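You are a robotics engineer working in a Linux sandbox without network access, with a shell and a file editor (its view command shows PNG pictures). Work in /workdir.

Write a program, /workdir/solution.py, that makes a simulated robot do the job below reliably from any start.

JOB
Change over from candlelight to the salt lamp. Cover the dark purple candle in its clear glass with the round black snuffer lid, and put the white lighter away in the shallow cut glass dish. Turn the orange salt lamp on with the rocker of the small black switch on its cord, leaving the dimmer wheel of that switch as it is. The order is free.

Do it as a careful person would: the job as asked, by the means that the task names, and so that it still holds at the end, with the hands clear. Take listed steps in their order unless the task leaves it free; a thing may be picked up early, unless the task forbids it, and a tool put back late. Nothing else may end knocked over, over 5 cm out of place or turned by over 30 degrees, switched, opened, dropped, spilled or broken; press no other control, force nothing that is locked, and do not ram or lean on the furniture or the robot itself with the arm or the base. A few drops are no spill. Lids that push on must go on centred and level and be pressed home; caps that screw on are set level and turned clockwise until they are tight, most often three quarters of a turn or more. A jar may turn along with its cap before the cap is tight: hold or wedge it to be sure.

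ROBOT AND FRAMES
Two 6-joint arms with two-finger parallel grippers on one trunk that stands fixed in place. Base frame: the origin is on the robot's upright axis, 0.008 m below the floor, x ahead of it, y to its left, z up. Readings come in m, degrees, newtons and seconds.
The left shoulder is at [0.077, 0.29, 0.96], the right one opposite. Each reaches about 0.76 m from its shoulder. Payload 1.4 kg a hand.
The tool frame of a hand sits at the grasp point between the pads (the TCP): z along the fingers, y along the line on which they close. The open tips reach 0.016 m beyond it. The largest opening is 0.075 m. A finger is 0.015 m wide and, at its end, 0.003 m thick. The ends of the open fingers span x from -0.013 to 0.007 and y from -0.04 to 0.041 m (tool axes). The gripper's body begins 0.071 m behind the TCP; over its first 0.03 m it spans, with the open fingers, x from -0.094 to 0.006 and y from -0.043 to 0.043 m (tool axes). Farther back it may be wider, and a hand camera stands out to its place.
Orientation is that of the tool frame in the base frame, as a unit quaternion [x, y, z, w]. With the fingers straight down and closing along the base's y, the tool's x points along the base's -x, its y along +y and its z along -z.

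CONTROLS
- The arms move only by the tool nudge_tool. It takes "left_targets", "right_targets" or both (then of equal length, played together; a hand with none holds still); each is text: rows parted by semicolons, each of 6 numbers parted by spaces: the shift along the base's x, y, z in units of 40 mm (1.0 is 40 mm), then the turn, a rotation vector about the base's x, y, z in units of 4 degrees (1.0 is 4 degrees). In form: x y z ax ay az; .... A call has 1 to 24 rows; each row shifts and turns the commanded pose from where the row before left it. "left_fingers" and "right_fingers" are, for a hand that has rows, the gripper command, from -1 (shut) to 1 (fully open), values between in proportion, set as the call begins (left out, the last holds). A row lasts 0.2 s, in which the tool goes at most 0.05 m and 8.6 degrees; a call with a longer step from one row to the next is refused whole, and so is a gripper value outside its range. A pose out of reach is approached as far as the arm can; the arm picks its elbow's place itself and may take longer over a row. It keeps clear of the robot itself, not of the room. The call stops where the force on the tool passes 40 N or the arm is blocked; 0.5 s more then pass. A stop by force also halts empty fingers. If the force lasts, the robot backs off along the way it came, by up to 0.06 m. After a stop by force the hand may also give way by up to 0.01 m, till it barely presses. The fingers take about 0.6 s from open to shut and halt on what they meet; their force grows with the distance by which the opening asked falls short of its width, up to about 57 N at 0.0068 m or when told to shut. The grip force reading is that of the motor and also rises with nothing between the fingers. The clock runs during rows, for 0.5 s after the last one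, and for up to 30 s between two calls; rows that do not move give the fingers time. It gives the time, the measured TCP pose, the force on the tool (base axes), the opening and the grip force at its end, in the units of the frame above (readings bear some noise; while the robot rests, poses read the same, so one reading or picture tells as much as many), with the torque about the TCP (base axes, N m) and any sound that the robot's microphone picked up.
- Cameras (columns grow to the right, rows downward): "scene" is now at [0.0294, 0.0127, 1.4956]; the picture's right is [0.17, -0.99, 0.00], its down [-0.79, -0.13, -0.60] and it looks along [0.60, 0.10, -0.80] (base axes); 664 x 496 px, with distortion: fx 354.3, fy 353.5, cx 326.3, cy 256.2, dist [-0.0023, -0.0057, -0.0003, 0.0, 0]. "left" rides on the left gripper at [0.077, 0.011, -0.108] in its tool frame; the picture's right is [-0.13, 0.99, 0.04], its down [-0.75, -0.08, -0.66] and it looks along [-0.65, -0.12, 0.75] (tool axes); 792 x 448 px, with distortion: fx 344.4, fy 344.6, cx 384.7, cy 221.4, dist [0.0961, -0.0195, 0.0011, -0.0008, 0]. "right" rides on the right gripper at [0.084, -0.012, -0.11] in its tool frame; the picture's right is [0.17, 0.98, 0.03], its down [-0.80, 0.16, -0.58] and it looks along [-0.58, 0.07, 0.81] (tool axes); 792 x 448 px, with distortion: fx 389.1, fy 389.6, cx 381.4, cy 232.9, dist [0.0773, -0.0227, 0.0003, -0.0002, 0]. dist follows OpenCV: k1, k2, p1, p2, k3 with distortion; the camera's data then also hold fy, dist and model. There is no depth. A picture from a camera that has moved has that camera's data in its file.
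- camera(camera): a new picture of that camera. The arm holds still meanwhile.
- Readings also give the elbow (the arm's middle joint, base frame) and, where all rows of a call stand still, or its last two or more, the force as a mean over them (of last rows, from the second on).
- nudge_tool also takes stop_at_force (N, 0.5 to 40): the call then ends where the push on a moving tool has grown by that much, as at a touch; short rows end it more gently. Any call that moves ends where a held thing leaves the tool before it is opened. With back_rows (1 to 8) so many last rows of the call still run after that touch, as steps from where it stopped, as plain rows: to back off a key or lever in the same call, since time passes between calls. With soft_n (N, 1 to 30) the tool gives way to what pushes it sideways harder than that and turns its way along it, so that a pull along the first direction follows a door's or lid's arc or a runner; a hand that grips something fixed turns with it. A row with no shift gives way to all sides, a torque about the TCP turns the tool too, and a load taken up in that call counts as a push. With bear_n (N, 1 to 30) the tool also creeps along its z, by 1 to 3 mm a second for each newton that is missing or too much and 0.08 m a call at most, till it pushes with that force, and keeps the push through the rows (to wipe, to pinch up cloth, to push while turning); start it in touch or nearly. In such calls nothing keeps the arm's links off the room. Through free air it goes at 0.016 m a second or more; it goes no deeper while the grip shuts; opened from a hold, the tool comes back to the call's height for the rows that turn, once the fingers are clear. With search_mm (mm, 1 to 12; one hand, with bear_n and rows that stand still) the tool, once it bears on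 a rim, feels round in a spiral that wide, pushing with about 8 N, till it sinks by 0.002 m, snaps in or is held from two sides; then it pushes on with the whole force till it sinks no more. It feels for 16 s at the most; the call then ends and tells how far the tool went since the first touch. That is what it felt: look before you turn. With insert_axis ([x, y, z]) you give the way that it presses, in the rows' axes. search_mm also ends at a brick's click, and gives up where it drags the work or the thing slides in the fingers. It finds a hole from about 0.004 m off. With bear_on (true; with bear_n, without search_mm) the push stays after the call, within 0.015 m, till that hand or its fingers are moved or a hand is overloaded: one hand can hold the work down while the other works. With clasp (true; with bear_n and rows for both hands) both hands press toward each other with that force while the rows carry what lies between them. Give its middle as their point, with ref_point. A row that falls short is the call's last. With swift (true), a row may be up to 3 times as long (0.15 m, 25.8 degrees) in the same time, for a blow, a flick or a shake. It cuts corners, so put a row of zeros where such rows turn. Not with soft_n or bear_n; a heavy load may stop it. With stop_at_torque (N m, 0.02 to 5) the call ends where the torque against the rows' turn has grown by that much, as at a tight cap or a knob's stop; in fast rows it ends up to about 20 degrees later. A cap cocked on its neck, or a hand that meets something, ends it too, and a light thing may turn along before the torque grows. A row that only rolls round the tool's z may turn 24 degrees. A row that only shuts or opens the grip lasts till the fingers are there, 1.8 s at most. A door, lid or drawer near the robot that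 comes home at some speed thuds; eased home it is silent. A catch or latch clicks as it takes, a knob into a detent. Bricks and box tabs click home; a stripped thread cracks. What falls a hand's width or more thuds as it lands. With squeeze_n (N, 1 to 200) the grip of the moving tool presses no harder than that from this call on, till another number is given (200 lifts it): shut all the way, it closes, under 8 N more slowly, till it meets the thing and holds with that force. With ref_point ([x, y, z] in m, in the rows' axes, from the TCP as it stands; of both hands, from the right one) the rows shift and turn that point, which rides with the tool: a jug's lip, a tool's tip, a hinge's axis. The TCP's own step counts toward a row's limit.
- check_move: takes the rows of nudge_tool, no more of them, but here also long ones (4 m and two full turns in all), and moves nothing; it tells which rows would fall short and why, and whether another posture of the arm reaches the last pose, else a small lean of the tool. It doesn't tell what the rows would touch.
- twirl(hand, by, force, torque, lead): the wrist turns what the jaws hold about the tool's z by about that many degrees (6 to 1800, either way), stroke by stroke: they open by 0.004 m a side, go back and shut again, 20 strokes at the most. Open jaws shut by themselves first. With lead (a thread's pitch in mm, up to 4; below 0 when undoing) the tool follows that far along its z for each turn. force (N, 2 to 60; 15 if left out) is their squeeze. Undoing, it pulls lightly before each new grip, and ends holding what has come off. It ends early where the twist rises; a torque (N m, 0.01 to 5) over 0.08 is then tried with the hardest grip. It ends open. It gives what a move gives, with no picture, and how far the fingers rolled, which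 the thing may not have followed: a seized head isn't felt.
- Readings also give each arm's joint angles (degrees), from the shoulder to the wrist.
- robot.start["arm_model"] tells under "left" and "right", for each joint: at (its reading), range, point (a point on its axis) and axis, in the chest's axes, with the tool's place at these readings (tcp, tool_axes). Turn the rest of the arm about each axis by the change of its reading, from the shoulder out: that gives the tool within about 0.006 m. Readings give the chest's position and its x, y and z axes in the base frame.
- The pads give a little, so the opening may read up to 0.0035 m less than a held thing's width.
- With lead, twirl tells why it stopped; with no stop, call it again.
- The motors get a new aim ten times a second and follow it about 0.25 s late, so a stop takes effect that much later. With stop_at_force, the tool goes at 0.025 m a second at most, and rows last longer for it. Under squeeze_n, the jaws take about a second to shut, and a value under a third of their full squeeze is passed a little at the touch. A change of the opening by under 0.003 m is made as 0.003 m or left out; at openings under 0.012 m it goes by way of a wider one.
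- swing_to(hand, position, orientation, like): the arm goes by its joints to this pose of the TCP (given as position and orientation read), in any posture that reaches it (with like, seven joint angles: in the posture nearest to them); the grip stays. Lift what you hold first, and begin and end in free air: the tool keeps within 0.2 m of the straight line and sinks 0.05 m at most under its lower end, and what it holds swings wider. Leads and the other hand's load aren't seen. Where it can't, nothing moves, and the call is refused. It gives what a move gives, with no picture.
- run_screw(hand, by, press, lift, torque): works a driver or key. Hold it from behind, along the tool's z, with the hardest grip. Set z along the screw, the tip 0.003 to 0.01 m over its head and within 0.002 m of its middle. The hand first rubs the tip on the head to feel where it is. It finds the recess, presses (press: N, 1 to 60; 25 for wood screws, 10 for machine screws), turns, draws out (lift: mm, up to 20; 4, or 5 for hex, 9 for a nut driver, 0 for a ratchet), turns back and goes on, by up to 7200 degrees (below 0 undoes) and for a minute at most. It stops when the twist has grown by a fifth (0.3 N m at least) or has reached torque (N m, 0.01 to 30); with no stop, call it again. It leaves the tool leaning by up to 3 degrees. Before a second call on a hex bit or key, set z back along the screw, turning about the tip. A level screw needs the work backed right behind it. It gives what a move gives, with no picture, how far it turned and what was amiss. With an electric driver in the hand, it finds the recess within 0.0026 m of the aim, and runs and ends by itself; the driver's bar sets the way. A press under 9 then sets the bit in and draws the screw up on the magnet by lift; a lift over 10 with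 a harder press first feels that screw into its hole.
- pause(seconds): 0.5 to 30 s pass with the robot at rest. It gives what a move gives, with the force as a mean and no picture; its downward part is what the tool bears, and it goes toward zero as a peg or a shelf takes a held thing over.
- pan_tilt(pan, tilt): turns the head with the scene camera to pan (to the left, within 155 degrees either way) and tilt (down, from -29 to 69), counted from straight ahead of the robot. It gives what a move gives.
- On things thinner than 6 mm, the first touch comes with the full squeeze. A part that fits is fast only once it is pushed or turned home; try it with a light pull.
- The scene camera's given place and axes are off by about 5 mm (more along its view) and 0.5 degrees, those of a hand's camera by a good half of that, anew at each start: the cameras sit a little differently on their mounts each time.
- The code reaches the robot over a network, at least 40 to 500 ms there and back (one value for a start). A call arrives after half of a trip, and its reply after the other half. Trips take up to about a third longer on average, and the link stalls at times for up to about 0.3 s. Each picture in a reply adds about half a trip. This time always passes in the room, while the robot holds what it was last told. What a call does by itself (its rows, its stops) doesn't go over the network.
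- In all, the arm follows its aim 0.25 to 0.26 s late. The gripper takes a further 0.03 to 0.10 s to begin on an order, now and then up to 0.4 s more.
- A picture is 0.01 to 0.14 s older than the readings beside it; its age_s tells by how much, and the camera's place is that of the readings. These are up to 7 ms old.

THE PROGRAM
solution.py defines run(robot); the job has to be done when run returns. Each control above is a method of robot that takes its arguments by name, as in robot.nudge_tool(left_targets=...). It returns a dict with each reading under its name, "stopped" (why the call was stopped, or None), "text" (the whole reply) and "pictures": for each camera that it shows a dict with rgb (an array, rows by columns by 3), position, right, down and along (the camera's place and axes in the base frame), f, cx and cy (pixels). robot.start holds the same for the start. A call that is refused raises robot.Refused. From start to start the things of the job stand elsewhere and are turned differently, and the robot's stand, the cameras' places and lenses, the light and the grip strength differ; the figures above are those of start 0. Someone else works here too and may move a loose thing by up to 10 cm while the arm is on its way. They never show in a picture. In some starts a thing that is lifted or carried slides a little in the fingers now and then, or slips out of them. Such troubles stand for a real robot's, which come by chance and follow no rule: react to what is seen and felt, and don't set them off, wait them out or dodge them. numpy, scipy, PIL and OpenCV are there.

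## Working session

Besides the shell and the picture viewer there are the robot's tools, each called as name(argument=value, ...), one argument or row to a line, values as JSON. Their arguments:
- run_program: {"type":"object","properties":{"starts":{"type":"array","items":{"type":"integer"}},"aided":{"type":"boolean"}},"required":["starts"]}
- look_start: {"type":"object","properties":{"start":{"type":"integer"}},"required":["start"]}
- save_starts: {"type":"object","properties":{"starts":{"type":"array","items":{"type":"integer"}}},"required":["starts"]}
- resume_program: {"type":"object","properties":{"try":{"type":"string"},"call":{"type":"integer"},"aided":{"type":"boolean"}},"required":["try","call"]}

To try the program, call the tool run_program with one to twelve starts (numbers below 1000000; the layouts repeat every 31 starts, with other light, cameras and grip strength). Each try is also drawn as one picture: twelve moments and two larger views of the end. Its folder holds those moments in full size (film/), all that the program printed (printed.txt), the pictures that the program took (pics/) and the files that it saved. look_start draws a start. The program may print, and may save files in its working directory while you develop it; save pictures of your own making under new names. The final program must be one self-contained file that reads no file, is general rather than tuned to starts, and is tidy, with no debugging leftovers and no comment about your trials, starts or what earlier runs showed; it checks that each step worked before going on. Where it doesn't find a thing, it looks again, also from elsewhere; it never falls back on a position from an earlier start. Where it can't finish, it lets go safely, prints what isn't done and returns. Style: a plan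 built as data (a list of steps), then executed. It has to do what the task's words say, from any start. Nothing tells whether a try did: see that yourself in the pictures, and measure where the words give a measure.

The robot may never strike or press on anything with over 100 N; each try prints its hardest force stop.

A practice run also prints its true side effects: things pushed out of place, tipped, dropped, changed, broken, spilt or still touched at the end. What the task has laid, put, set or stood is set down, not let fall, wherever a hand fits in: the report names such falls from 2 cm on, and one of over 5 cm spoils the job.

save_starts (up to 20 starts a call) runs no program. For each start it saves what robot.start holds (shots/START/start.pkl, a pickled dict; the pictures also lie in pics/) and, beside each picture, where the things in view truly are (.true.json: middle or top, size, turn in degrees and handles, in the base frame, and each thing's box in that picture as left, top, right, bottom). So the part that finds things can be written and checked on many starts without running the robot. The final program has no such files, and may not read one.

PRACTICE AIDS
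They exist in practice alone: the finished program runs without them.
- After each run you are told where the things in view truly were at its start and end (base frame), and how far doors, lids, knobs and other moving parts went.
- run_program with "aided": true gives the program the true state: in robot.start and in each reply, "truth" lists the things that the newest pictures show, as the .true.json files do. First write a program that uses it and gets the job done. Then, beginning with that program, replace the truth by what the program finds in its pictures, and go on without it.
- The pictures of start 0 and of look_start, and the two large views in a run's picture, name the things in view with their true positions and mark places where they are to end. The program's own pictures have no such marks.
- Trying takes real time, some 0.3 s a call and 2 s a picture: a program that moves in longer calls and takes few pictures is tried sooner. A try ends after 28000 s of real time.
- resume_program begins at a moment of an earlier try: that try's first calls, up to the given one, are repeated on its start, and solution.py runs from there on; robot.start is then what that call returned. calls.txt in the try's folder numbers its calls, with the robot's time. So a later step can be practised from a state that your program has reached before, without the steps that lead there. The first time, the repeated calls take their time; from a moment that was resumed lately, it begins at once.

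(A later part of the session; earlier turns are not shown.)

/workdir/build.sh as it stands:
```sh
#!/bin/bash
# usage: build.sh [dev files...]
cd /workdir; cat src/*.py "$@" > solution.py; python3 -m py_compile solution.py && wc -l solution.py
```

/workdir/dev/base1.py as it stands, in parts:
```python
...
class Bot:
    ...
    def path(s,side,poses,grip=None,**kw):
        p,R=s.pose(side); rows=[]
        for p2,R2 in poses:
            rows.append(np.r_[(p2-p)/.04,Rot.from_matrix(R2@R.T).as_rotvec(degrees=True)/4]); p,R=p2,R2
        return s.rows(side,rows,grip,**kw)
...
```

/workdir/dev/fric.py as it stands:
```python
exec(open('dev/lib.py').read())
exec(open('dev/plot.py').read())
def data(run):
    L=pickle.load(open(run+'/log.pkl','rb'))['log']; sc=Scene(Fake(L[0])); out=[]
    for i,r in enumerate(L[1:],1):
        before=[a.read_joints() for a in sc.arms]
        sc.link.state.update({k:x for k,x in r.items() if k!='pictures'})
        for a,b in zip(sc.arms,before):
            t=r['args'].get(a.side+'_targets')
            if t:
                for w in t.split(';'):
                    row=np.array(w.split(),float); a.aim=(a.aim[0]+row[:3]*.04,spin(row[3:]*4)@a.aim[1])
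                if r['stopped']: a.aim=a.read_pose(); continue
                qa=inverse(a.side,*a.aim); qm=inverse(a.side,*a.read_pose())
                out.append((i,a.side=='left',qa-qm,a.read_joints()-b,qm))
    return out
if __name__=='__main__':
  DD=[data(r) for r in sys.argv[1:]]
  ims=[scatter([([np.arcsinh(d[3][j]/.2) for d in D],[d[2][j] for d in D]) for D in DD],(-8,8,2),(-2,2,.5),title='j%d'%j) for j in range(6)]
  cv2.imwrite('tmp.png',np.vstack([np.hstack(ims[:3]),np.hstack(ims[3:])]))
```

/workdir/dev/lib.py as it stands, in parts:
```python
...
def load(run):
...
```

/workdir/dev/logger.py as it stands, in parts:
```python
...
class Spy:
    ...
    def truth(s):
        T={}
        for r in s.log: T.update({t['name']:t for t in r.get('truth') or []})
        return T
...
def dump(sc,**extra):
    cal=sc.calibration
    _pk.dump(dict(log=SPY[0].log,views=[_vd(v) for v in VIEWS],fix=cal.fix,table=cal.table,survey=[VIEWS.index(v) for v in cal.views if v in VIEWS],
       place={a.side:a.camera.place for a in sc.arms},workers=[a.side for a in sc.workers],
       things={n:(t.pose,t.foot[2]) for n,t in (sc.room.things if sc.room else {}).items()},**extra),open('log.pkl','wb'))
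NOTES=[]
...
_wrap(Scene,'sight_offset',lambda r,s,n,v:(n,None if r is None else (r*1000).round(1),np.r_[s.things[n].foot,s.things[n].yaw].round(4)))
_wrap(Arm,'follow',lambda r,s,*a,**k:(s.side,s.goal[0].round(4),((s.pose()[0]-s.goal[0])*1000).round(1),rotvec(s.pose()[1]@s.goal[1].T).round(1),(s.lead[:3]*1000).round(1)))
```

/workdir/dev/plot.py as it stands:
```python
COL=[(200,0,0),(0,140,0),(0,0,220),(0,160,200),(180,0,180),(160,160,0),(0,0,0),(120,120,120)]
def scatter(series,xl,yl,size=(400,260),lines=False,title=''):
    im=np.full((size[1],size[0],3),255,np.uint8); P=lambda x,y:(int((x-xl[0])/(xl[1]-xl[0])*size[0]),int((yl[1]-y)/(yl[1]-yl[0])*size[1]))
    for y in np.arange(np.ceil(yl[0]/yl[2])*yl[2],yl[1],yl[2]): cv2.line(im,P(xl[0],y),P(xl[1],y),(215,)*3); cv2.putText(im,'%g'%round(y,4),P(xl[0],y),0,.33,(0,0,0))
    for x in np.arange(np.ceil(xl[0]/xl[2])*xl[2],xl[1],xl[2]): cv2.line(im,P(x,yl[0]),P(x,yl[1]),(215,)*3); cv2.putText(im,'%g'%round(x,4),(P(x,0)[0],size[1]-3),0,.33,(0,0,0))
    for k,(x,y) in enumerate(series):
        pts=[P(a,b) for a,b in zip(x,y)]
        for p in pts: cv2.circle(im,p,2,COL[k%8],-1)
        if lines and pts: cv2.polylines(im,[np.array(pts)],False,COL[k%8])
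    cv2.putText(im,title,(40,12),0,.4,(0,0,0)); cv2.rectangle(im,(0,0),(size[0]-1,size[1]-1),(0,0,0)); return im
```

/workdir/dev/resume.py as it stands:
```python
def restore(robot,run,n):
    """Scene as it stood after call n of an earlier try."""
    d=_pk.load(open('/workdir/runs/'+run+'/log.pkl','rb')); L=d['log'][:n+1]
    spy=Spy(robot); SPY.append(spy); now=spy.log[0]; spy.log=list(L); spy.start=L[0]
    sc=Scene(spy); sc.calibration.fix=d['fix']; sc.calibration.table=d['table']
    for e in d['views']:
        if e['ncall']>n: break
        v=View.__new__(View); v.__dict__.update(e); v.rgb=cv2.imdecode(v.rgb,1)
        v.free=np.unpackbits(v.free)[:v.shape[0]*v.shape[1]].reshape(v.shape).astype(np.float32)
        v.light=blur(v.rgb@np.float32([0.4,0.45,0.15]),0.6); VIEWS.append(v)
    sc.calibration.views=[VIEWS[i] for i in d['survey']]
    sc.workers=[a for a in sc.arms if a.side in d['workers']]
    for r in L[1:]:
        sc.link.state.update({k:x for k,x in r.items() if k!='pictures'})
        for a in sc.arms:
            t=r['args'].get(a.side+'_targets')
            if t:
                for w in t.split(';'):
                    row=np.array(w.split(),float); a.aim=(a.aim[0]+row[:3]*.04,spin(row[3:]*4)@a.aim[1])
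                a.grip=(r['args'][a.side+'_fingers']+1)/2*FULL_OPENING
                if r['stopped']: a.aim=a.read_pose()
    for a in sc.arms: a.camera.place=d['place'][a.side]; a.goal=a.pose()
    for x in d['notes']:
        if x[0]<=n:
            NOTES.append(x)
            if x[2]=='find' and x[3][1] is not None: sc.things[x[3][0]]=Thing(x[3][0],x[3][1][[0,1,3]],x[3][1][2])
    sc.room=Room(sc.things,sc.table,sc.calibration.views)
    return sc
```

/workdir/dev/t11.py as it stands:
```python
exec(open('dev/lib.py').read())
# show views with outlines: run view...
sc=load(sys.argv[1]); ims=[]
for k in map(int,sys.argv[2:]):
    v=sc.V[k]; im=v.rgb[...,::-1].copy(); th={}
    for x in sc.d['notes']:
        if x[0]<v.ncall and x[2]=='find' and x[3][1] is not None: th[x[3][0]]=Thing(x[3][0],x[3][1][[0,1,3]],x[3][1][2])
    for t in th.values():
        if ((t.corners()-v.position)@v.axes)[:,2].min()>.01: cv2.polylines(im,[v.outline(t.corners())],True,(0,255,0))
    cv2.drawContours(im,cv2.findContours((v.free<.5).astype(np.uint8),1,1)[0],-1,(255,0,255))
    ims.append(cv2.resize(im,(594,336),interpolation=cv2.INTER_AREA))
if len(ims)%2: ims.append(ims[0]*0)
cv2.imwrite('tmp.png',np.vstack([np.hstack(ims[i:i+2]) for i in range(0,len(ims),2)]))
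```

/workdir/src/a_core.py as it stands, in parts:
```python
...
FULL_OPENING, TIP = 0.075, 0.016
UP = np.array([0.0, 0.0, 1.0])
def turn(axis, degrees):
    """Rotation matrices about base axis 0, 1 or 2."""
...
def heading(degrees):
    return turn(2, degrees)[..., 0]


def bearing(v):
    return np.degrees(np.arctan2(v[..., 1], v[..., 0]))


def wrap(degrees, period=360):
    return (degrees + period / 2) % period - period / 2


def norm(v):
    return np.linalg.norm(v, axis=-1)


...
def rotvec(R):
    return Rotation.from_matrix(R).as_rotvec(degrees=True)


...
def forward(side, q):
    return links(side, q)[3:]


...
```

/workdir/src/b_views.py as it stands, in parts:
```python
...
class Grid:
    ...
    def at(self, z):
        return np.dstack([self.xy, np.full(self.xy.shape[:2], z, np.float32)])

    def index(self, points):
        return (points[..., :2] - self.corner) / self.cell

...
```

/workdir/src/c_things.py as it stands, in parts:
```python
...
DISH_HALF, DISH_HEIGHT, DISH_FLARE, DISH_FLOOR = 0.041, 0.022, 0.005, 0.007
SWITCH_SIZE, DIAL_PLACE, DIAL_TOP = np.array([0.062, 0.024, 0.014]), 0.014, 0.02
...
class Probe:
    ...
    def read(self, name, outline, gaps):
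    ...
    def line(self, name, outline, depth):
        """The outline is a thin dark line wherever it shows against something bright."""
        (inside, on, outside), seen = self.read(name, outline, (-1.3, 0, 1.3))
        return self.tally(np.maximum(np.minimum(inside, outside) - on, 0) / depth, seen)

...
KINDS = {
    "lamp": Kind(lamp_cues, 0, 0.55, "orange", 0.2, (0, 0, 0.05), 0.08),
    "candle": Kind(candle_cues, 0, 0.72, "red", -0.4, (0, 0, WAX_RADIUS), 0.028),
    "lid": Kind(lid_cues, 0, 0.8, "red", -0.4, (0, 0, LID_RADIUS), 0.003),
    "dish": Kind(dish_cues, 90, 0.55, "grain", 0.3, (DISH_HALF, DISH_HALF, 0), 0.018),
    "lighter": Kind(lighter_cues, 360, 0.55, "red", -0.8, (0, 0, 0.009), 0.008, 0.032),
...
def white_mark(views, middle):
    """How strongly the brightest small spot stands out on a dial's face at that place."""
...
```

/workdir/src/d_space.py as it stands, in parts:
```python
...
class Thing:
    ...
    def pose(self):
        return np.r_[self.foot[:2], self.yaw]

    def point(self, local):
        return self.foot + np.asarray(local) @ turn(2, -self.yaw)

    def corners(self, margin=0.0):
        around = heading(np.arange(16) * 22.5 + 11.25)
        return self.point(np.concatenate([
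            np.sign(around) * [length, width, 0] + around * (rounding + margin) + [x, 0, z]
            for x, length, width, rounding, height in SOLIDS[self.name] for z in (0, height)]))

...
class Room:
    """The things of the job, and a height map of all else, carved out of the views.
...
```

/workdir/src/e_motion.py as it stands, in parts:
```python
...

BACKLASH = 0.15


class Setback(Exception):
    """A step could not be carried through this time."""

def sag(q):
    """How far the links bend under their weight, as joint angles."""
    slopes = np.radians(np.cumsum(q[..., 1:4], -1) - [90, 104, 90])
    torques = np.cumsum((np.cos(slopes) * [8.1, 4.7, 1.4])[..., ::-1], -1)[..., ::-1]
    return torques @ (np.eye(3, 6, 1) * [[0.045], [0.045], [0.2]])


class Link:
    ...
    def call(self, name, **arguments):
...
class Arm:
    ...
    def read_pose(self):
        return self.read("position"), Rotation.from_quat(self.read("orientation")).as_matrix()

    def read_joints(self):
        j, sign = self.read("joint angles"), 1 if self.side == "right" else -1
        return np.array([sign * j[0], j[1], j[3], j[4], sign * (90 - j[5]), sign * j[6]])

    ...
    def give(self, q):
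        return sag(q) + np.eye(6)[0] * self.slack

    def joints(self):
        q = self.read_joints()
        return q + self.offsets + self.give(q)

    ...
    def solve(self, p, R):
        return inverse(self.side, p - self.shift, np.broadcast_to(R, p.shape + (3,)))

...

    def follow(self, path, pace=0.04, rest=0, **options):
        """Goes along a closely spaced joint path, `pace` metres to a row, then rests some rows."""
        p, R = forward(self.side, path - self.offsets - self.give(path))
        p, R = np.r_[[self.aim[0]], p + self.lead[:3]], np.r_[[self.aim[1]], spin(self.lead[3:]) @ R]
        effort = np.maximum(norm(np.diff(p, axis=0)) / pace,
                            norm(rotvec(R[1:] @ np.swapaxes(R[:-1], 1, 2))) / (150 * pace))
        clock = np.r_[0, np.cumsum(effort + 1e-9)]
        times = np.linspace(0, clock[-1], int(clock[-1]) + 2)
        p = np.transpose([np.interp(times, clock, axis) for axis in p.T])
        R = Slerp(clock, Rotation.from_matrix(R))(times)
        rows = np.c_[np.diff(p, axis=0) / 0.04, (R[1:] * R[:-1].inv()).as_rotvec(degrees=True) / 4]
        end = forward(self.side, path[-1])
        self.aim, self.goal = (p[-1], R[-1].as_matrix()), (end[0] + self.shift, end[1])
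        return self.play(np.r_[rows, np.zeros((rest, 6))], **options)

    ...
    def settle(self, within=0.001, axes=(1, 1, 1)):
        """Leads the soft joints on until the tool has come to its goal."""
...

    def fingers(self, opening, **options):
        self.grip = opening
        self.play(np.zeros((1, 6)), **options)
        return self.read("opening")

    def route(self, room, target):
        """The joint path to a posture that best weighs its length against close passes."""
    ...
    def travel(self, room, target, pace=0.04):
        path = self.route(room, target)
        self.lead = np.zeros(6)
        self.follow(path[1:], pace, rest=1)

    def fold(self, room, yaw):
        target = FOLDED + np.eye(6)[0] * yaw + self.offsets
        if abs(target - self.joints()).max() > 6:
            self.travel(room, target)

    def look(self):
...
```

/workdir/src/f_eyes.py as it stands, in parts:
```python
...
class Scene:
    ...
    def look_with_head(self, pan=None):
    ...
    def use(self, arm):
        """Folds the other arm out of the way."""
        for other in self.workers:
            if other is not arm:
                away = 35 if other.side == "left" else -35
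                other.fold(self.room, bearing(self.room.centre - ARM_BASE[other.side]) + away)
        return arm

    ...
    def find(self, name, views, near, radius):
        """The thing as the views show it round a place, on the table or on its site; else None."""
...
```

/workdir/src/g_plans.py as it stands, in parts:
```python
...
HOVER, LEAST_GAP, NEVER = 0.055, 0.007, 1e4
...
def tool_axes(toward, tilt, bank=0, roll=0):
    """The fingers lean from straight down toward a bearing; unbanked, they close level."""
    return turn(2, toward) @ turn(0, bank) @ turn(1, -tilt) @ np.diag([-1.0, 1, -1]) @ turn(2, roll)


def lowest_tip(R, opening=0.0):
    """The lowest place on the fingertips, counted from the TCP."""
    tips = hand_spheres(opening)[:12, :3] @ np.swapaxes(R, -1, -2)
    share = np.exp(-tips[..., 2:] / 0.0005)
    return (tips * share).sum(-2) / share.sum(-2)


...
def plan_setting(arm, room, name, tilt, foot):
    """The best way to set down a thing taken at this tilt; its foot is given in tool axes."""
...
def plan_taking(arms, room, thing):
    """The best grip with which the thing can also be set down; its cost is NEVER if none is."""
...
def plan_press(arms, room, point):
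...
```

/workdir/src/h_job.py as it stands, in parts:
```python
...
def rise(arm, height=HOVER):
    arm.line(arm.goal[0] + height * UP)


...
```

View /workdir/tmp.png

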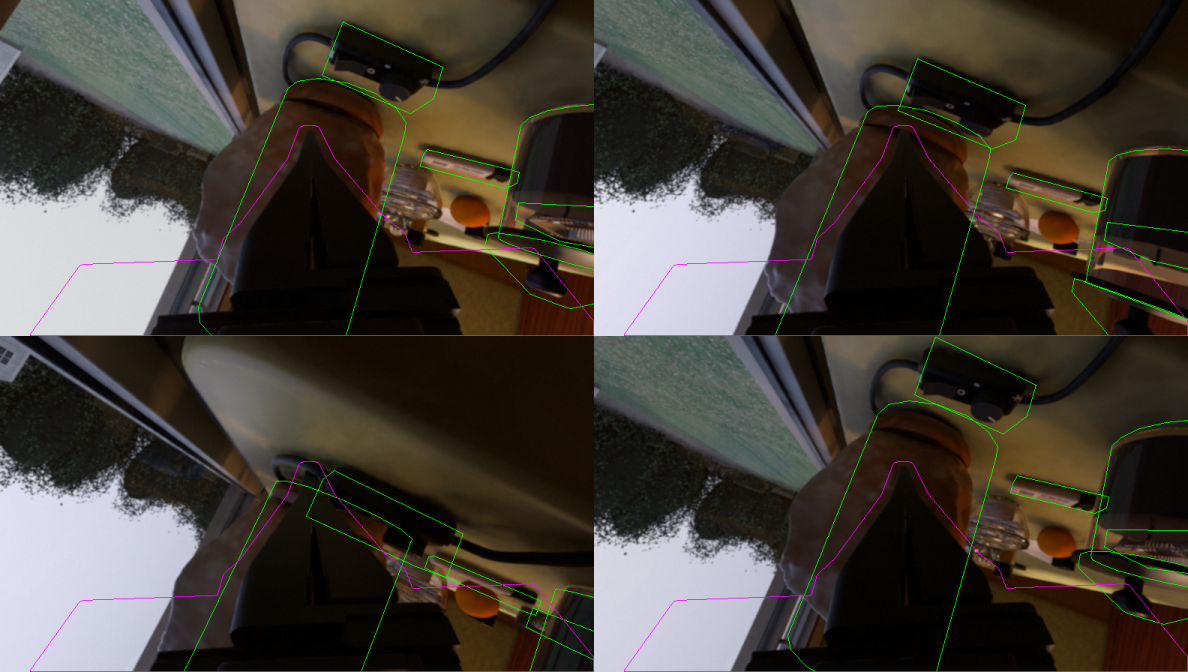

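```bash
cd /workdir && cat > dev/stiff.py <<'E'
exec(open('dev/fric.py').read().split("if __name__")[0])
def jac(side,q):
    p,R=forward(side,q+np.r_[np.zeros((1,6)),np.eye(6)*1e-3]); return np.c_[(p[1:]-p[0])/np.radians(1e-3),rotvec(R[1:]@R[0].T)/1e-3]
S=[]
for run,n0 in (('runs/010_start9',0),('runs/012_start9',74),('runs/014_start9',74),('runs/009_start20',0),('runs/009_start50',0),('runs/008_start27',0)):
    L=pickle.load(open(run+'/log.pkl','rb'))['log']; E=[];Tq=[]
    for i,l,e,dq,q in data(run):
        if i<n0 or (run[5:8]=='010' and i>98): continue
        s='left' if l else 'right'; w=np.r_[L[i].get(s+'_mean force',L[i][s+'_force']),L[i][s+'_ft_torque']]
        E.append(e); Tq.append(-jac(s,q)@w)
    S.append((np.array(E),np.array(Tq)))
E=np.concatenate([s[0] for s in S]);Tq=np.concatenate([s[1] for s in S])
for j in range(6):
    k=np.polyfit(Tq[:,j],E[:,j],1); print(j,'deg/Nm %.3f off %.2f kp %.0f res %.2f'%(k[0],k[1],57.3/k[0],np.std(E[:,j]-np.polyval(k,Tq[:,j]))))
ims=[scatter([(s[0][:,j],s[1][:,j]) for s in S],(-8,8,2),(-8,8,2),title='j%d'%j) for j in range(6)]
cv2.imwrite('tmp.png',np.vstack([np.hstack(ims[:3]),np.hstack(ims[3:])]))
E
python3 dev/stiff.py
```

```text
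0 deg/Nm 0.214 off -0.02 kp 268 res 0.20
1 deg/Nm 0.592 off 0.25 kp 97 res 0.80
2 deg/Nm 0.248 off 0.30 kp 231 res 0.68
3 deg/Nm 0.099 off -0.17 kp 579 res 1.05
4 deg/Nm 0.538 off 0.06 kp 106 res 0.41
5 deg/Nm 0.583 off 0.00 kp 98 res 0.34
```

View /workdir/tmp.png

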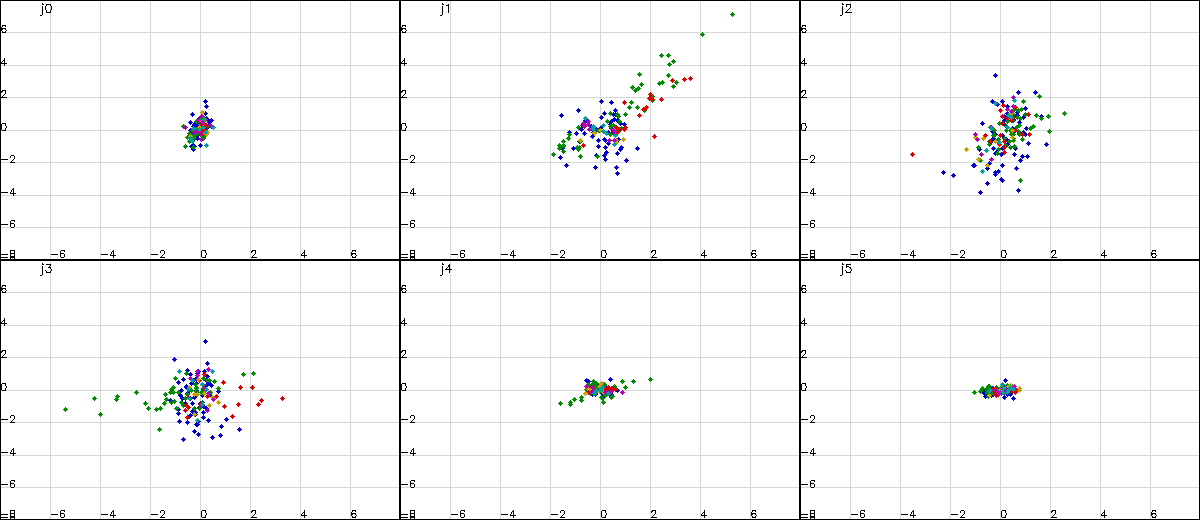

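```bash
cd /workdir && cat > dev/x5.py <<'E'
def run(robot):
    import traceback
    sc=restore(robot,'010_start9',73)
    np.set_printoptions(precision=1,suppress=True,linewidth=200)
    try:
        sw=sc.things['switch']; V=sc.calibration.views
        if white_mark(V,sw.point([.014,0,DIAL_TOP]))<white_mark(V,sw.point([-.014,0,DIAL_TOP])): sw.yaw+=180
        m=plan_press(sc.workers,sc.room,sw.point([-.022,0,.017])); arm=m.arm; arm.grip=0
        p=m.position; sc.use(arm).travel(sc.room,arm.solve(p+.04*UP,m.axes)); arm.look(); sc.look_with_head()
        arm.line(p+.008*UP); arm.settle(axes=(1,1,0)); arm.line(p-.012*UP,pace=.005)
        q=arm.solve(*arm.goal); qn=arm.joints(); P,R=forward(arm.side,qn+np.r_[np.zeros((1,6)),np.eye(6)*.01]); tip=P+R@[0.003,0,TIP]
        lever=-(tip[1:]-tip[0])[:,2]/np.radians(.01); per=lever*(np.degrees(1/np.array([80,80,80,10,10,10]))+[0,.045,.045,.2,.2,.2]); print(per)
        f0=0
        for f in np.arange(1.5,20,1.5):
            r=arm.follow(q+np.linspace(f0,f,5)[:,None]*per,.01,rest=3); f0=f; P,R=arm.pose(); at=(P+lowest_tip(R)-sw.foot)@turn(2,sw.yaw)*1000
            print(f,at,arm.read('mean force'),SPY[0].truth()['salt lamp switch']['now'],r.get('heard',''))
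            if SPY[0].truth()['salt lamp switch']['now']>5 or at[2]<2: break
        arm.look(); arm.follow(q+np.linspace(f0,0,9)[:,None]*per,.02); arm.line(p+.04*UP); arm.look(); sc.look_with_head(); arm.fold(sc.room,-30); sc.look_with_head()
    except Exception: traceback.print_exc()
    finally: dump(sc,notes=NOTES)
E
./build.sh dev/logger.py dev/resume.py dev/x5.py
```

```text
1541 solution.py
```

resume_program(
  try="010_start9",
  call=73,
  aided=true,
)

```text
start 9: the program ran to its end; ended at 192 s after 17 calls; force stops 0; side effects: none; picture: runs/015_start9/film.png
truly, at the start (base frame, m): candle snuffer lid middle [0.508, 0.026, 0.768], turned -89.0 degrees; glass candle middle [0.633, -0.107, 0.793], turned -11.0 degrees; lighter middle [0.708, -0.031, 0.761], turned 152.0 degrees; cut glass dish middle [0.612, 0.099, 0.766], turned -149.0 degrees; salt lamp switch middle [0.738, -0.208, 0.77], turned to -12.0 degrees (shut -12.0, open 12.0); lipstick cap middle [0.424, 0.12, 0.805], turned -169.0 degrees; lipstick cap middle [0.46, 0.09, 0.805], turned -149.0 degrees; lipstick middle [0.424, 0.12, 0.788], turned -169.0 degrees; lipstick middle [0.46, 0.09, 0.788], turned -149.0 degrees; lipstick cap middle [0.518, 0.192, 0.805], turned 180.0 degrees; lipstick middle [0.518, 0.192, 0.788], turned 180.0 degrees; palette lid middle [0.598, 0.238, 0.766], turned to -0.0 degrees (shut 0.0, open 135.0); eyeshadow palette middle [0.598, 0.238, 0.759], turned -82.0 degrees; eyeshadow pot lid middle [0.661, 0.187, 0.775], turned -137.0 degrees; eyeshadow pot middle [0.661, 0.187, 0.766], turned -137.0 degrees; lighter button middle [0.678, -0.008, 0.761], slid to -0.0 (shut 0.0, open 0.004)
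truly, at the end (base frame, m): candle snuffer lid middle [0.637, -0.106, 0.844], turned -110.0 degrees; glass candle middle [0.633, -0.107, 0.793], turned -11.0 degrees; lighter middle [0.708, -0.031, 0.761], turned 152.0 degrees; cut glass dish middle [0.612, 0.099, 0.766], turned -149.0 degrees; salt lamp switch middle [0.739, -0.208, 0.77], turned to 12.0 degrees (shut -12.0, open 12.0); lipstick cap middle [0.424, 0.12, 0.805], turned -169.0 degrees; lipstick middle [0.424, 0.12, 0.788], turned -169.0 degrees; lipstick cap middle [0.518, 0.192, 0.805], turned 180.0 degrees; lipstick cap middle [0.46, 0.09, 0.805], turned -149.0 degrees; lipstick middle [0.518, 0.192, 0.788], turned 180.0 degrees; lipstick middle [0.46, 0.09, 0.788], turned -149.0 degrees; palette lid middle [0.598, 0.238, 0.766], turned to -0.0 degrees (shut 0.0, open 135.0); eyeshadow palette middle [0.598, 0.238, 0.759], turned -82.0 degrees
truly, parts that move: salt lamp switch turns from -12 (shut) to 12 (open) degrees: -12 at the start, -12 to 12 on the way, 12 at the end; palette lid turns from 0 (shut) to 135 (open) degrees: -0 at the start, -0 to -0 on the way, -0 at the end; lighter button slides from 0 (shut) to 4 (open) mm: -0 at the start, -0 to -0 on the way, -0 at the end; dimmer dial turns from -120 (shut) to 120 (open) degrees: 120 at the start, 120 to 120 on the way, 120 at the end
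[-0.   0.5  0.3  0.9 -0.1  0.1]
1.5 [-21.1  -0.6  12.1] [ 3.8 -0.1  3.6] -11.1 
3.0 [-20.9  -0.7  11.4] [-4.2 -0.6  4.4] -11.3 
4.5 [-21.5  -0.5   8. ] [ 0.5 -0.4  4.6] 12.0 click
```

```bash
cd /workdir && python3 dev/t11.py runs/015_start9 23 26 24 27
```

```text
(no output)
```

View /workdir/tmp.png

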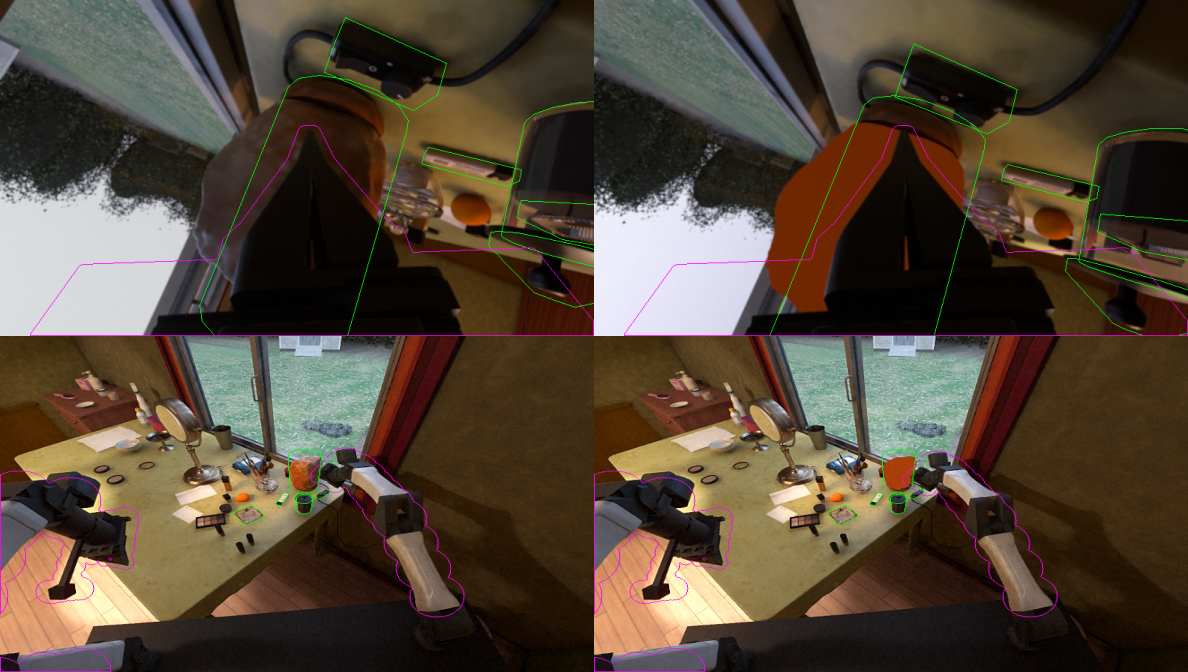

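```bash
cd /workdir && python3 - <<'E'
s=open('src/e_motion.py').read()
s=s.replace('''BACKLASH = 0.15
''','''BACKLASH = 0.15
# Degrees by which each joint's motor, and the link behind it, give way to a newton metre.
MOTOR_GIVE = np.degrees(1 / np.array([80, 80, 80, 10, 10, 10]))
LINK_GIVE = np.array([0, 0.045, 0.045, 0.2, 0.2, 0.2])
''')
s=s.replace("return torques @ (np.eye(3, 6, 1) * [[0.045], [0.045], [0.2]])","return torques @ np.eye(3, 6, 1) * LINK_GIVE")
a=s.index('    def follow('); b=s.index('    def fingers(')
s=s[:a]+'''    def follow(self, path, pace=0.04, rest=0, lead=0):
        """Goes along a closely spaced joint path, `pace` metres to a row, then rests some rows.

        The motors' aim runs ahead of the path by the arm's lead, which grows by `lead` on the way."""
        leads = self.lead + np.linspace(0, 1, len(path) + 1)[1:, None] * lead
        p, R = forward(self.side, path + leads - self.offsets - self.give(path))
        p, R = np.r_[[self.aim[0]], p], np.r_[[self.aim[1]], R]
        effort = np.maximum(norm(np.diff(p, axis=0)) / pace,
                            norm(rotvec(R[1:] @ np.swapaxes(R[:-1], 1, 2))) / (150 * pace))
        clock = np.r_[0, np.cumsum(effort + 1e-9)]
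        times = np.linspace(0, clock[-1], int(clock[-1]) + 2)
        p = np.transpose([np.interp(times, clock, axis) for axis in p.T])
        R = Slerp(clock, Rotation.from_matrix(R))(times)
        rows = np.c_[np.diff(p, axis=0) / 0.04, (R[1:] * R[:-1].inv()).as_rotvec(degrees=True) / 4]
        end = forward(self.side, path[-1])
        self.aim, self.goal = (p[-1], R[-1].as_matrix()), (end[0] + self.shift, end[1])
        self.lead = leads[-1]
        return self.play(np.r_[rows, np.zeros((rest, 6))])

    def play(self, rows):
        for first in range(0, len(rows), 24):
            yaw = self.read_joints()[0]
            text = "; ".join(" ".join(f"{v:.4f}" for v in row) for row in rows[first:first + 24])
            reply = self.link.call("nudge_tool", **{
                f"{self.side}_targets": text, f"{self.side}_fingers": 2 * self.grip / FULL_OPENING - 1})
            self.slack = np.clip(self.slack + yaw - self.read_joints()[0], -BACKLASH, BACKLASH)
            if reply["stopped"]:
                self.aim, self.goal, self.lead = self.read_pose(), self.pose(), np.zeros(6)
                raise Setback(f"the {self.side} arm was stopped: {reply['stopped']}")
        return reply

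    def line(self, point, pace=0.012, lead=0):
        """Goes straight to a point without turning the tool."""
        way = np.linspace(self.goal[0], point, 9)[1:]
        self.follow(self.solve(way, self.goal[1]), pace, lead=lead)

    def creep(self, point, stride=0.011):
        """Goes straight to a point in short legs, leading each joint on by what it lags."""
        count = int(norm(point - self.goal[0]) / stride) + 1
        for leg, stop in enumerate(np.linspace(self.goal[0], point, count + 1)[1:]):
            gain = 0 if leg == 0 else 0.9 if leg < count - 1 else 0.6
            lead = self.lead + gain * (self.solve(*self.goal) - self.solve(*self.pose()))
            self.line(stop, 0.006, np.clip(lead, -1.5, 1.5) - self.lead)

    def bear(self, force):
        """Adds a push straight down at the fingertips, by winding up the soft joints."""
        p, R = forward(self.side, self.solve(*self.goal) + 0.01 * np.eye(7, 6, -1))
        height = (p + R @ [0.003, 0, TIP])[:, 2]
        torques = force * (height[0] - height[1:]) / np.radians(0.01)
        return self.follow(np.tile(self.solve(*self.goal), (12, 1)), 0.012, 2,
                           torques * (MOTOR_GIVE + LINK_GIVE))

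'''+s[b:]
s=s.replace('''    def fingers(self, opening, **options):
        self.grip = opening
        self.play(np.zeros((1, 6)), **options)''','''    def fingers(self, opening):
        self.grip = opening
        self.play(np.zeros((1, 6)))''')
s=s.replace('''        path = self.route(room, target)
        self.lead = np.zeros(6)
        self.follow(path[1:], pace, rest=1)''','''        self.follow(self.route(room, target)[1:], pace, 1, -self.lead)''')
open('src/e_motion.py','w').write(s)
s=open('dev/logger.py').read()
s=s.replace("(s.lead[:3]*1000).round(1)","s.lead.round(1)").replace("rotvec(s.pose()[1]@s.goal[1].T).round(1),","")
open('dev/logger.py','w').write(s)
E
cat > dev/x6.py <<'E'
def run(robot):
    import traceback
    sc=restore(robot,RUN,NCALL)
    np.set_printoptions(precision=1,suppress=True,linewidth=200)
    def rel():
        T=SPY[0].truth(); l=T['lighter']; d=T['cut glass dish']; v=(np.array(l['centre'])-d['centre']+[0,0,.011])@turn(2,l['yaw'])*1000
        return '%s y%.0f t%.0f'%(v.round(),wrap(l['yaw']-d['yaw']-45,90),l['tilt'])
    def down(arm,p):
        arm.creep(p+.006*UP); e=(arm.pose()[0]-arm.goal[0])*1000; arm.line(p-.005*UP,.005); return e,(arm.pose()[0]-p)*1000
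    try:
        th=sc.things['lighter']; dish=sc.things['dish']; m=plan_taking(sc.workers,sc.room,th); arm=m.arm; arm.grip=.044
        arm.travel(sc.room,arm.solve(m.position+HOVER*UP,m.axes)); print(m.tilt,*down(arm,m.position),arm.fingers(0))
        p,R=arm.pose(); foot=(th.foot-p)@R*[1,0,1]; arm.load=np.pad((th.corners()-p)@R,((0,0),(0,1))); del sc.things['lighter']; rise(arm)
        s=plan_setting(arm,sc.room,'lighter',m.tilt,foot); tw=bearing(np.cross(s.axes[:,1],UP))
        for along,ang in ((0,0),(.004,0),(.008,0),(0,15),(0,45)):
            R=turn(2,ang)@s.axes; P=dish.foot+DISH_FLOOR*UP-R@foot+along*heading(tw)
            arm.travel(sc.room,arm.solve(P+.05*UP,R)); arm.look(); arm.creep(P+.02*UP); a=rel(); arm.line(P-.005*UP,.005)
            print(along,ang,a,'|',(arm.pose()[0]-P)*1000,rel(),SPY[0].truth()['cut glass dish']['centre'])
            if ang<45: rise(arm)
        arm.fingers(.034); rise(arm); arm.look(); print(rel())
    except Exception: traceback.print_exc()
    finally: dump(sc,notes=NOTES)
RUN='009_start20'
E
python3 - <<'E'
s=open('/workdir/dev/resume.py').read()
s=s.replace("for x in d['notes']:","for x in d.get('notes',[]):").replace("    sc.room=Room(","    for k in KINDS:\n        if not NOTES or k not in sc.things: sc.things[k]=sc.find(k,sc.calibration.views,sc.things['lamp'].foot if k=='switch' else np.r_[d['things']['lid'][0][:2],sc.table],.18 if k=='switch' else .35)\n    sc.room=Room(")
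open('/workdir/dev/resume.py','w').write(s)
E
tail -2 runs/009_start20/calls.txt; echo "NCALL=$(tail -1 runs/009_start20/calls.txt | cut -d' ' -f1)" >> dev/x6.py; ./build.sh dev/logger.py dev/resume.py dev/x6.py
```

```text
19 36.5 s nudge_tool
20 36.8 s camera
1556 solution.py
```

resume_program(
  try="009_start20",
  call=20,
  aided=true,
)

```text
start 20: the program ran to its end; ended at 108 s after 46 calls; force stops 0; side effects: none; picture: runs/016_start20/film.png
truly, at the start (base frame, m): candle snuffer lid middle [0.406, -0.425, 0.78], turned 83.0 degrees; glass candle middle [0.28, -0.561, 0.805], turned -32.0 degrees; lighter middle [0.394, -0.584, 0.773], turned 1.0 degrees; cut glass dish middle [0.296, -0.409, 0.778], turned 82.0 degrees; lipstick cap middle [0.344, -0.315, 0.816], turned -153.0 degrees; lipstick middle [0.344, -0.315, 0.8], turned -153.0 degrees; lipstick cap middle [0.365, -0.262, 0.816], turned 177.0 degrees; lipstick cap middle [0.409, -0.303, 0.816], turned -152.0 degrees; lipstick middle [0.365, -0.262, 0.8], turned 177.0 degrees; lipstick middle [0.409, -0.303, 0.8], turned -152.0 degrees; eyeshadow pot lid middle [0.488, -0.441, 0.787], turned -151.0 degrees; eyeshadow pot middle [0.488, -0.441, 0.778], turned -151.0 degrees; palette lid middle [0.511, -0.317, 0.778], turned to -0.0 degrees (shut 0.0, open 135.0); eyeshadow palette middle [0.511, -0.317, 0.771], turned -140.0 degrees; makeup sponge middle [0.507, -0.519, 0.786]; nail polish cap middle [0.55, -0.477, 0.804], turned 162.0 degrees
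truly, at the end (base frame, m): candle snuffer lid middle [0.406, -0.425, 0.78], turned 83.0 degrees; glass candle middle [0.28, -0.561, 0.805], turned -32.0 degrees; lighter middle [0.295, -0.409, 0.795], turned -8.0 degrees; cut glass dish middle [0.294, -0.407, 0.778], turned 82.0 degrees; lighter button middle [0.331, -0.42, 0.795], slid to -0.0 (shut 0.0, open 0.004); lipstick cap middle [0.344, -0.315, 0.816], turned -153.0 degrees; lipstick middle [0.344, -0.315, 0.8], turned -153.0 degrees; lipstick cap middle [0.365, -0.262, 0.816], turned 177.0 degrees; lipstick cap middle [0.409, -0.303, 0.816], turned -152.0 degrees; lipstick middle [0.365, -0.262, 0.8], turned 177.0 degrees; lipstick middle [0.409, -0.303, 0.8], turned -152.0 degrees; eyeshadow pot lid middle [0.488, -0.441, 0.787], turned -151.0 degrees; eyeshadow pot middle [0.488, -0.441, 0.778], turned -151.0 degrees; palette lid middle [0.511, -0.317, 0.778], turned to -0.0 degrees (shut 0.0, open 135.0); eyeshadow palette middle [0.511, -0.317, 0.771], turned -140.0 degrees; makeup sponge middle [0.507, -0.519, 0.786]
truly, parts that move: palette lid turns from 0 (shut) to 135 (open) degrees: -0 at the start, -0 to -0 on the way, -0 at the end; lighter button slides from 0 (shut) to 4 (open) mm: -0 at the start, -0 to -0 on the way, -0 at the end; salt lamp switch turns from -12 (shut) to 12 (open) degrees: -12 at the start, -12 to -12 on the way, -12 at the end; dimmer dial turns from -120 (shut) to 120 (open) degrees: 120 at the start, 120 to 120 on the way, 120 at the end
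18 [-0.1 -2.   0.1] [ 1.6 -2.8 -2.1] 0.0216
0 0 [-1. -0. 33.] y1 t1 | [ 0.3 -1.1 12.2] [ 1.  1. 28.] y1 t1 [0.296, -0.409, 0.778]
0.004 0 [ 4.  1. 34.] y0 t1 | [ 4.7 -3.7  9.9] [ 8.  1. 26.] y1 t4 [0.297, -0.409, 0.778]
0.008 0 [ 9. -1. 35.] y0 t4 | [ 1.2 -1.   8.1] [10. -0. 25.] y1 t7 [0.296, -0.408, 0.778]
0 15 [ 4. -1. 37.] y15 t6 | [ 1.9 -1.3 12. ] [ 5.  0. 28.] y15 t0 [0.294, -0.407, 0.778]
0 45 [ 2. -2. 34.] y-45 t0 | [-0.7 -0.5 12.2] [ 1. -2. 28.] y-45 t0 [0.294, -0.407, 0.778]
[ 1. -2. 28.] y-45 t0
```

```bash
cd /workdir && python3 - <<'E'
s=open('dev/x6.py').read()
a=s.index("        th=sc.things"); b=s.index("    except Exception")
s=s[:a]+'''        th=sc.things['lighter']; dish=sc.things['dish']; m=plan_taking(sc.workers,sc.room,th); arm=m.arm
        tp=lambda n:np.array(SPY[0].truth()[n]['centre'])*[1,1,0]
        l0=tp('lighter'); d0=tp('cut glass dish'); f0=dish.foot.copy(); del sc.things['lighter']
        C=((0,0,0),(.005,0,-10),(.008,0,-10),(.012,0,-10),(.008,45,-11),(.012,45,-11),(.012,22,-11),(-.010,0,10))
        for along,ang,sl in C:
            sh=tp('lighter')-l0; arm.grip=.044; dish.foot=f0+tp('cut glass dish')-d0
            arm.travel(sc.room,arm.solve(m.position+sh+.03*UP,m.axes)); down(arm,m.position+sh); arm.fingers(0)
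            p,R0=arm.pose(); foot=(th.foot+sh-p)@R0*[1,0,1]; arm.load=np.pad((th.corners()+sh-p)@R0,((0,0),(0,1))); rise(arm)
            s=plan_setting(arm,sc.room,'lighter',m.tilt,foot); tw=bearing(np.cross(s.axes[:,1],UP))+ang
            R=tool_axes(tw,m.tilt+sl); P=dish.foot+.015*UP-R@foot-along*heading(tw)
            arm.travel(sc.room,arm.solve(P+.04*UP,R)); arm.creep(P+.012*UP); a=rel(); arm.line(P-.005*UP,.005); b=rel(); e=(arm.pose()[0]-P)*1000
            arm.fingers(.034); arm.fingers(.034); print(along,ang,sl,a,'|',e,b,'|',rel())
            if along<0: break
            arm.look(); arm.fingers(0); rise(arm); arm.travel(sc.room,arm.solve(m.position+.03*UP,m.axes)); down(arm,m.position); arm.fingers(.044); arm.load=arm.load[:0]; rise(arm,.04)
        rise(arm); arm.look(); print(rel())
'''+s[b:]
open('dev/x6.py','w').write(s)
E
./build.sh dev/logger.py dev/resume.py dev/x6.py
```

```text
1561 solution.py
```

resume_program(
  try="009_start20",
  call=20,
  aided=true,
)

```text
start 20: the program ran to its end; ended at 315 s after 184 calls; force stops 0; side effects: none; picture: runs/017_start20/film.png
truly, at the start (base frame, m): candle snuffer lid middle [0.406, -0.425, 0.78], turned 83.0 degrees; glass candle middle [0.28, -0.561, 0.805], turned -32.0 degrees; lighter middle [0.394, -0.584, 0.773], turned 1.0 degrees; cut glass dish middle [0.296, -0.409, 0.778], turned 82.0 degrees; lipstick cap middle [0.344, -0.315, 0.816], turned -153.0 degrees; lipstick middle [0.344, -0.315, 0.8], turned -153.0 degrees; lipstick cap middle [0.365, -0.262, 0.816], turned 177.0 degrees; lipstick cap middle [0.409, -0.303, 0.816], turned -152.0 degrees; lipstick middle [0.365, -0.262, 0.8], turned 177.0 degrees; lipstick middle [0.409, -0.303,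 0.8], turned -152.0 degrees; eyeshadow pot lid middle [0.488, -0.441, 0.787], turned -151.0 degrees; eyeshadow pot middle [0.488, -0.441, 0.778], turned -151.0 degrees; palette lid middle [0.511, -0.317, 0.778], turned to -0.0 degrees (shut 0.0, open 135.0); eyeshadow palette middle [0.511, -0.317, 0.771], turned -140.0 degrees; makeup sponge middle [0.507, -0.519, 0.786]; nail polish cap middle [0.55, -0.477, 0.804], turned 162.0 degrees
truly, at the end (base frame, m): candle snuffer lid middle [0.406, -0.425, 0.78], turned 83.0 degrees; glass candle middle [0.28, -0.561, 0.805], turned -32.0 degrees; lighter middle [0.315, -0.421, 0.791], turned -50.0 degrees; cut glass dish middle [0.307, -0.412, 0.778], turned 78.0 degrees; salt lamp switch middle [0.265, -0.745, 0.781], turned to -12.0 degrees (shut -12.0, open 12.0); lighter button middle [0.334, -0.454, 0.796], slid to -0.0 (shut 0.0, open 0.004); lipstick cap middle [0.344, -0.315, 0.816], turned -153.0 degrees; lipstick middle [0.344, -0.315, 0.8], turned -153.0 degrees; lipstick cap middle [0.409, -0.303, 0.816], turned -152.0 degrees; lipstick cap middle [0.365, -0.262, 0.816], turned 177.0 degrees; lipstick middle [0.409, -0.303, 0.8], turned -152.0 degrees; lipstick middle [0.365, -0.262, 0.8], turned 177.0 degrees; eyeshadow pot lid middle [0.488, -0.441, 0.787], turned -151.0 degrees; eyeshadow pot middle [0.488, -0.441, 0.778], turned -151.0 degrees; palette lid middle [0.511, -0.317, 0.778], turned to -0.0 degrees (shut 0.0, open 135.0); eyeshadow palette middle [0.511, -0.317, 0.771], turned -140.0 degrees
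truly, parts that move: palette lid turns from 0 (shut) to 135 (open) degrees: -0 at the start, -0 to -0 on the way, -0 at the end; salt lamp switch turns from -12 (shut) to 12 (open) degrees: -12 at the start, -12 to -12 on the way, -12 at the end; lighter button slides from 0 (shut) to 4 (open) mm: -0 at the start, -0 to -0 on the way, -0 at the end; dimmer dial turns from -120 (shut) to 120 (open) degrees: 120 at the start, 120 to 120 on the way, 120 at the end
0 0 0 [-1. -2. 35.] y2 t12 | [-1.3 -1.4  7.2] [-3. -4. 27.] y4 t1 | [-3. -4. 27.] y4 t1
0.005 0 -10 [-6. -1. 33.] y4 t11 | [-4.5  1.9  2.8] [-10.  -1.  24.] y4 t11 | [-12.  -1.  24.] y4 t10
0.008 0 -10 [-10.   0.  35.] y3 t27 | [-4.8  3.7  4.6] [-15.   0.  24.] y4 t10 | [-16.  -1.  25.] y4 t11
0.012 0 -10 [-13.   1.  34.] y4 t10 | [0.8 1.3 2.6] [-14.   2.  24.] y4 t10 | [-14.   2.  24.] y3 t10
0.008 45 -11 [-10.   1.  32.] y-42 t23 | [-2.6  0.5  6.6] [-12.   1.  26.] y-42 t13 | [-14.   2.  25.] y-42 t11
0.012 45 -11 [-9.  2. 36.] y-41 t11 | [-0.8  0.8  3.2] [-12.   2.  25.] y-41 t11 | [-14.   3.  24.] y-41 t10
0.012 22 -11 [-12.  -0.  34.] y25 t12 | [-0.8  0.1  3.5] [-13.  -1.  25.] y25 t12 | [-14.  -0.  24.] y25 t10
-0.01 0 10 [ 8.  1. 32.] y3 t7 | [10.7 -3.6  2.2] [11.  1. 24.] y4 t9 | [11.  1. 24.] y4 t9
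[12.  0. 24.] y7 t10
```

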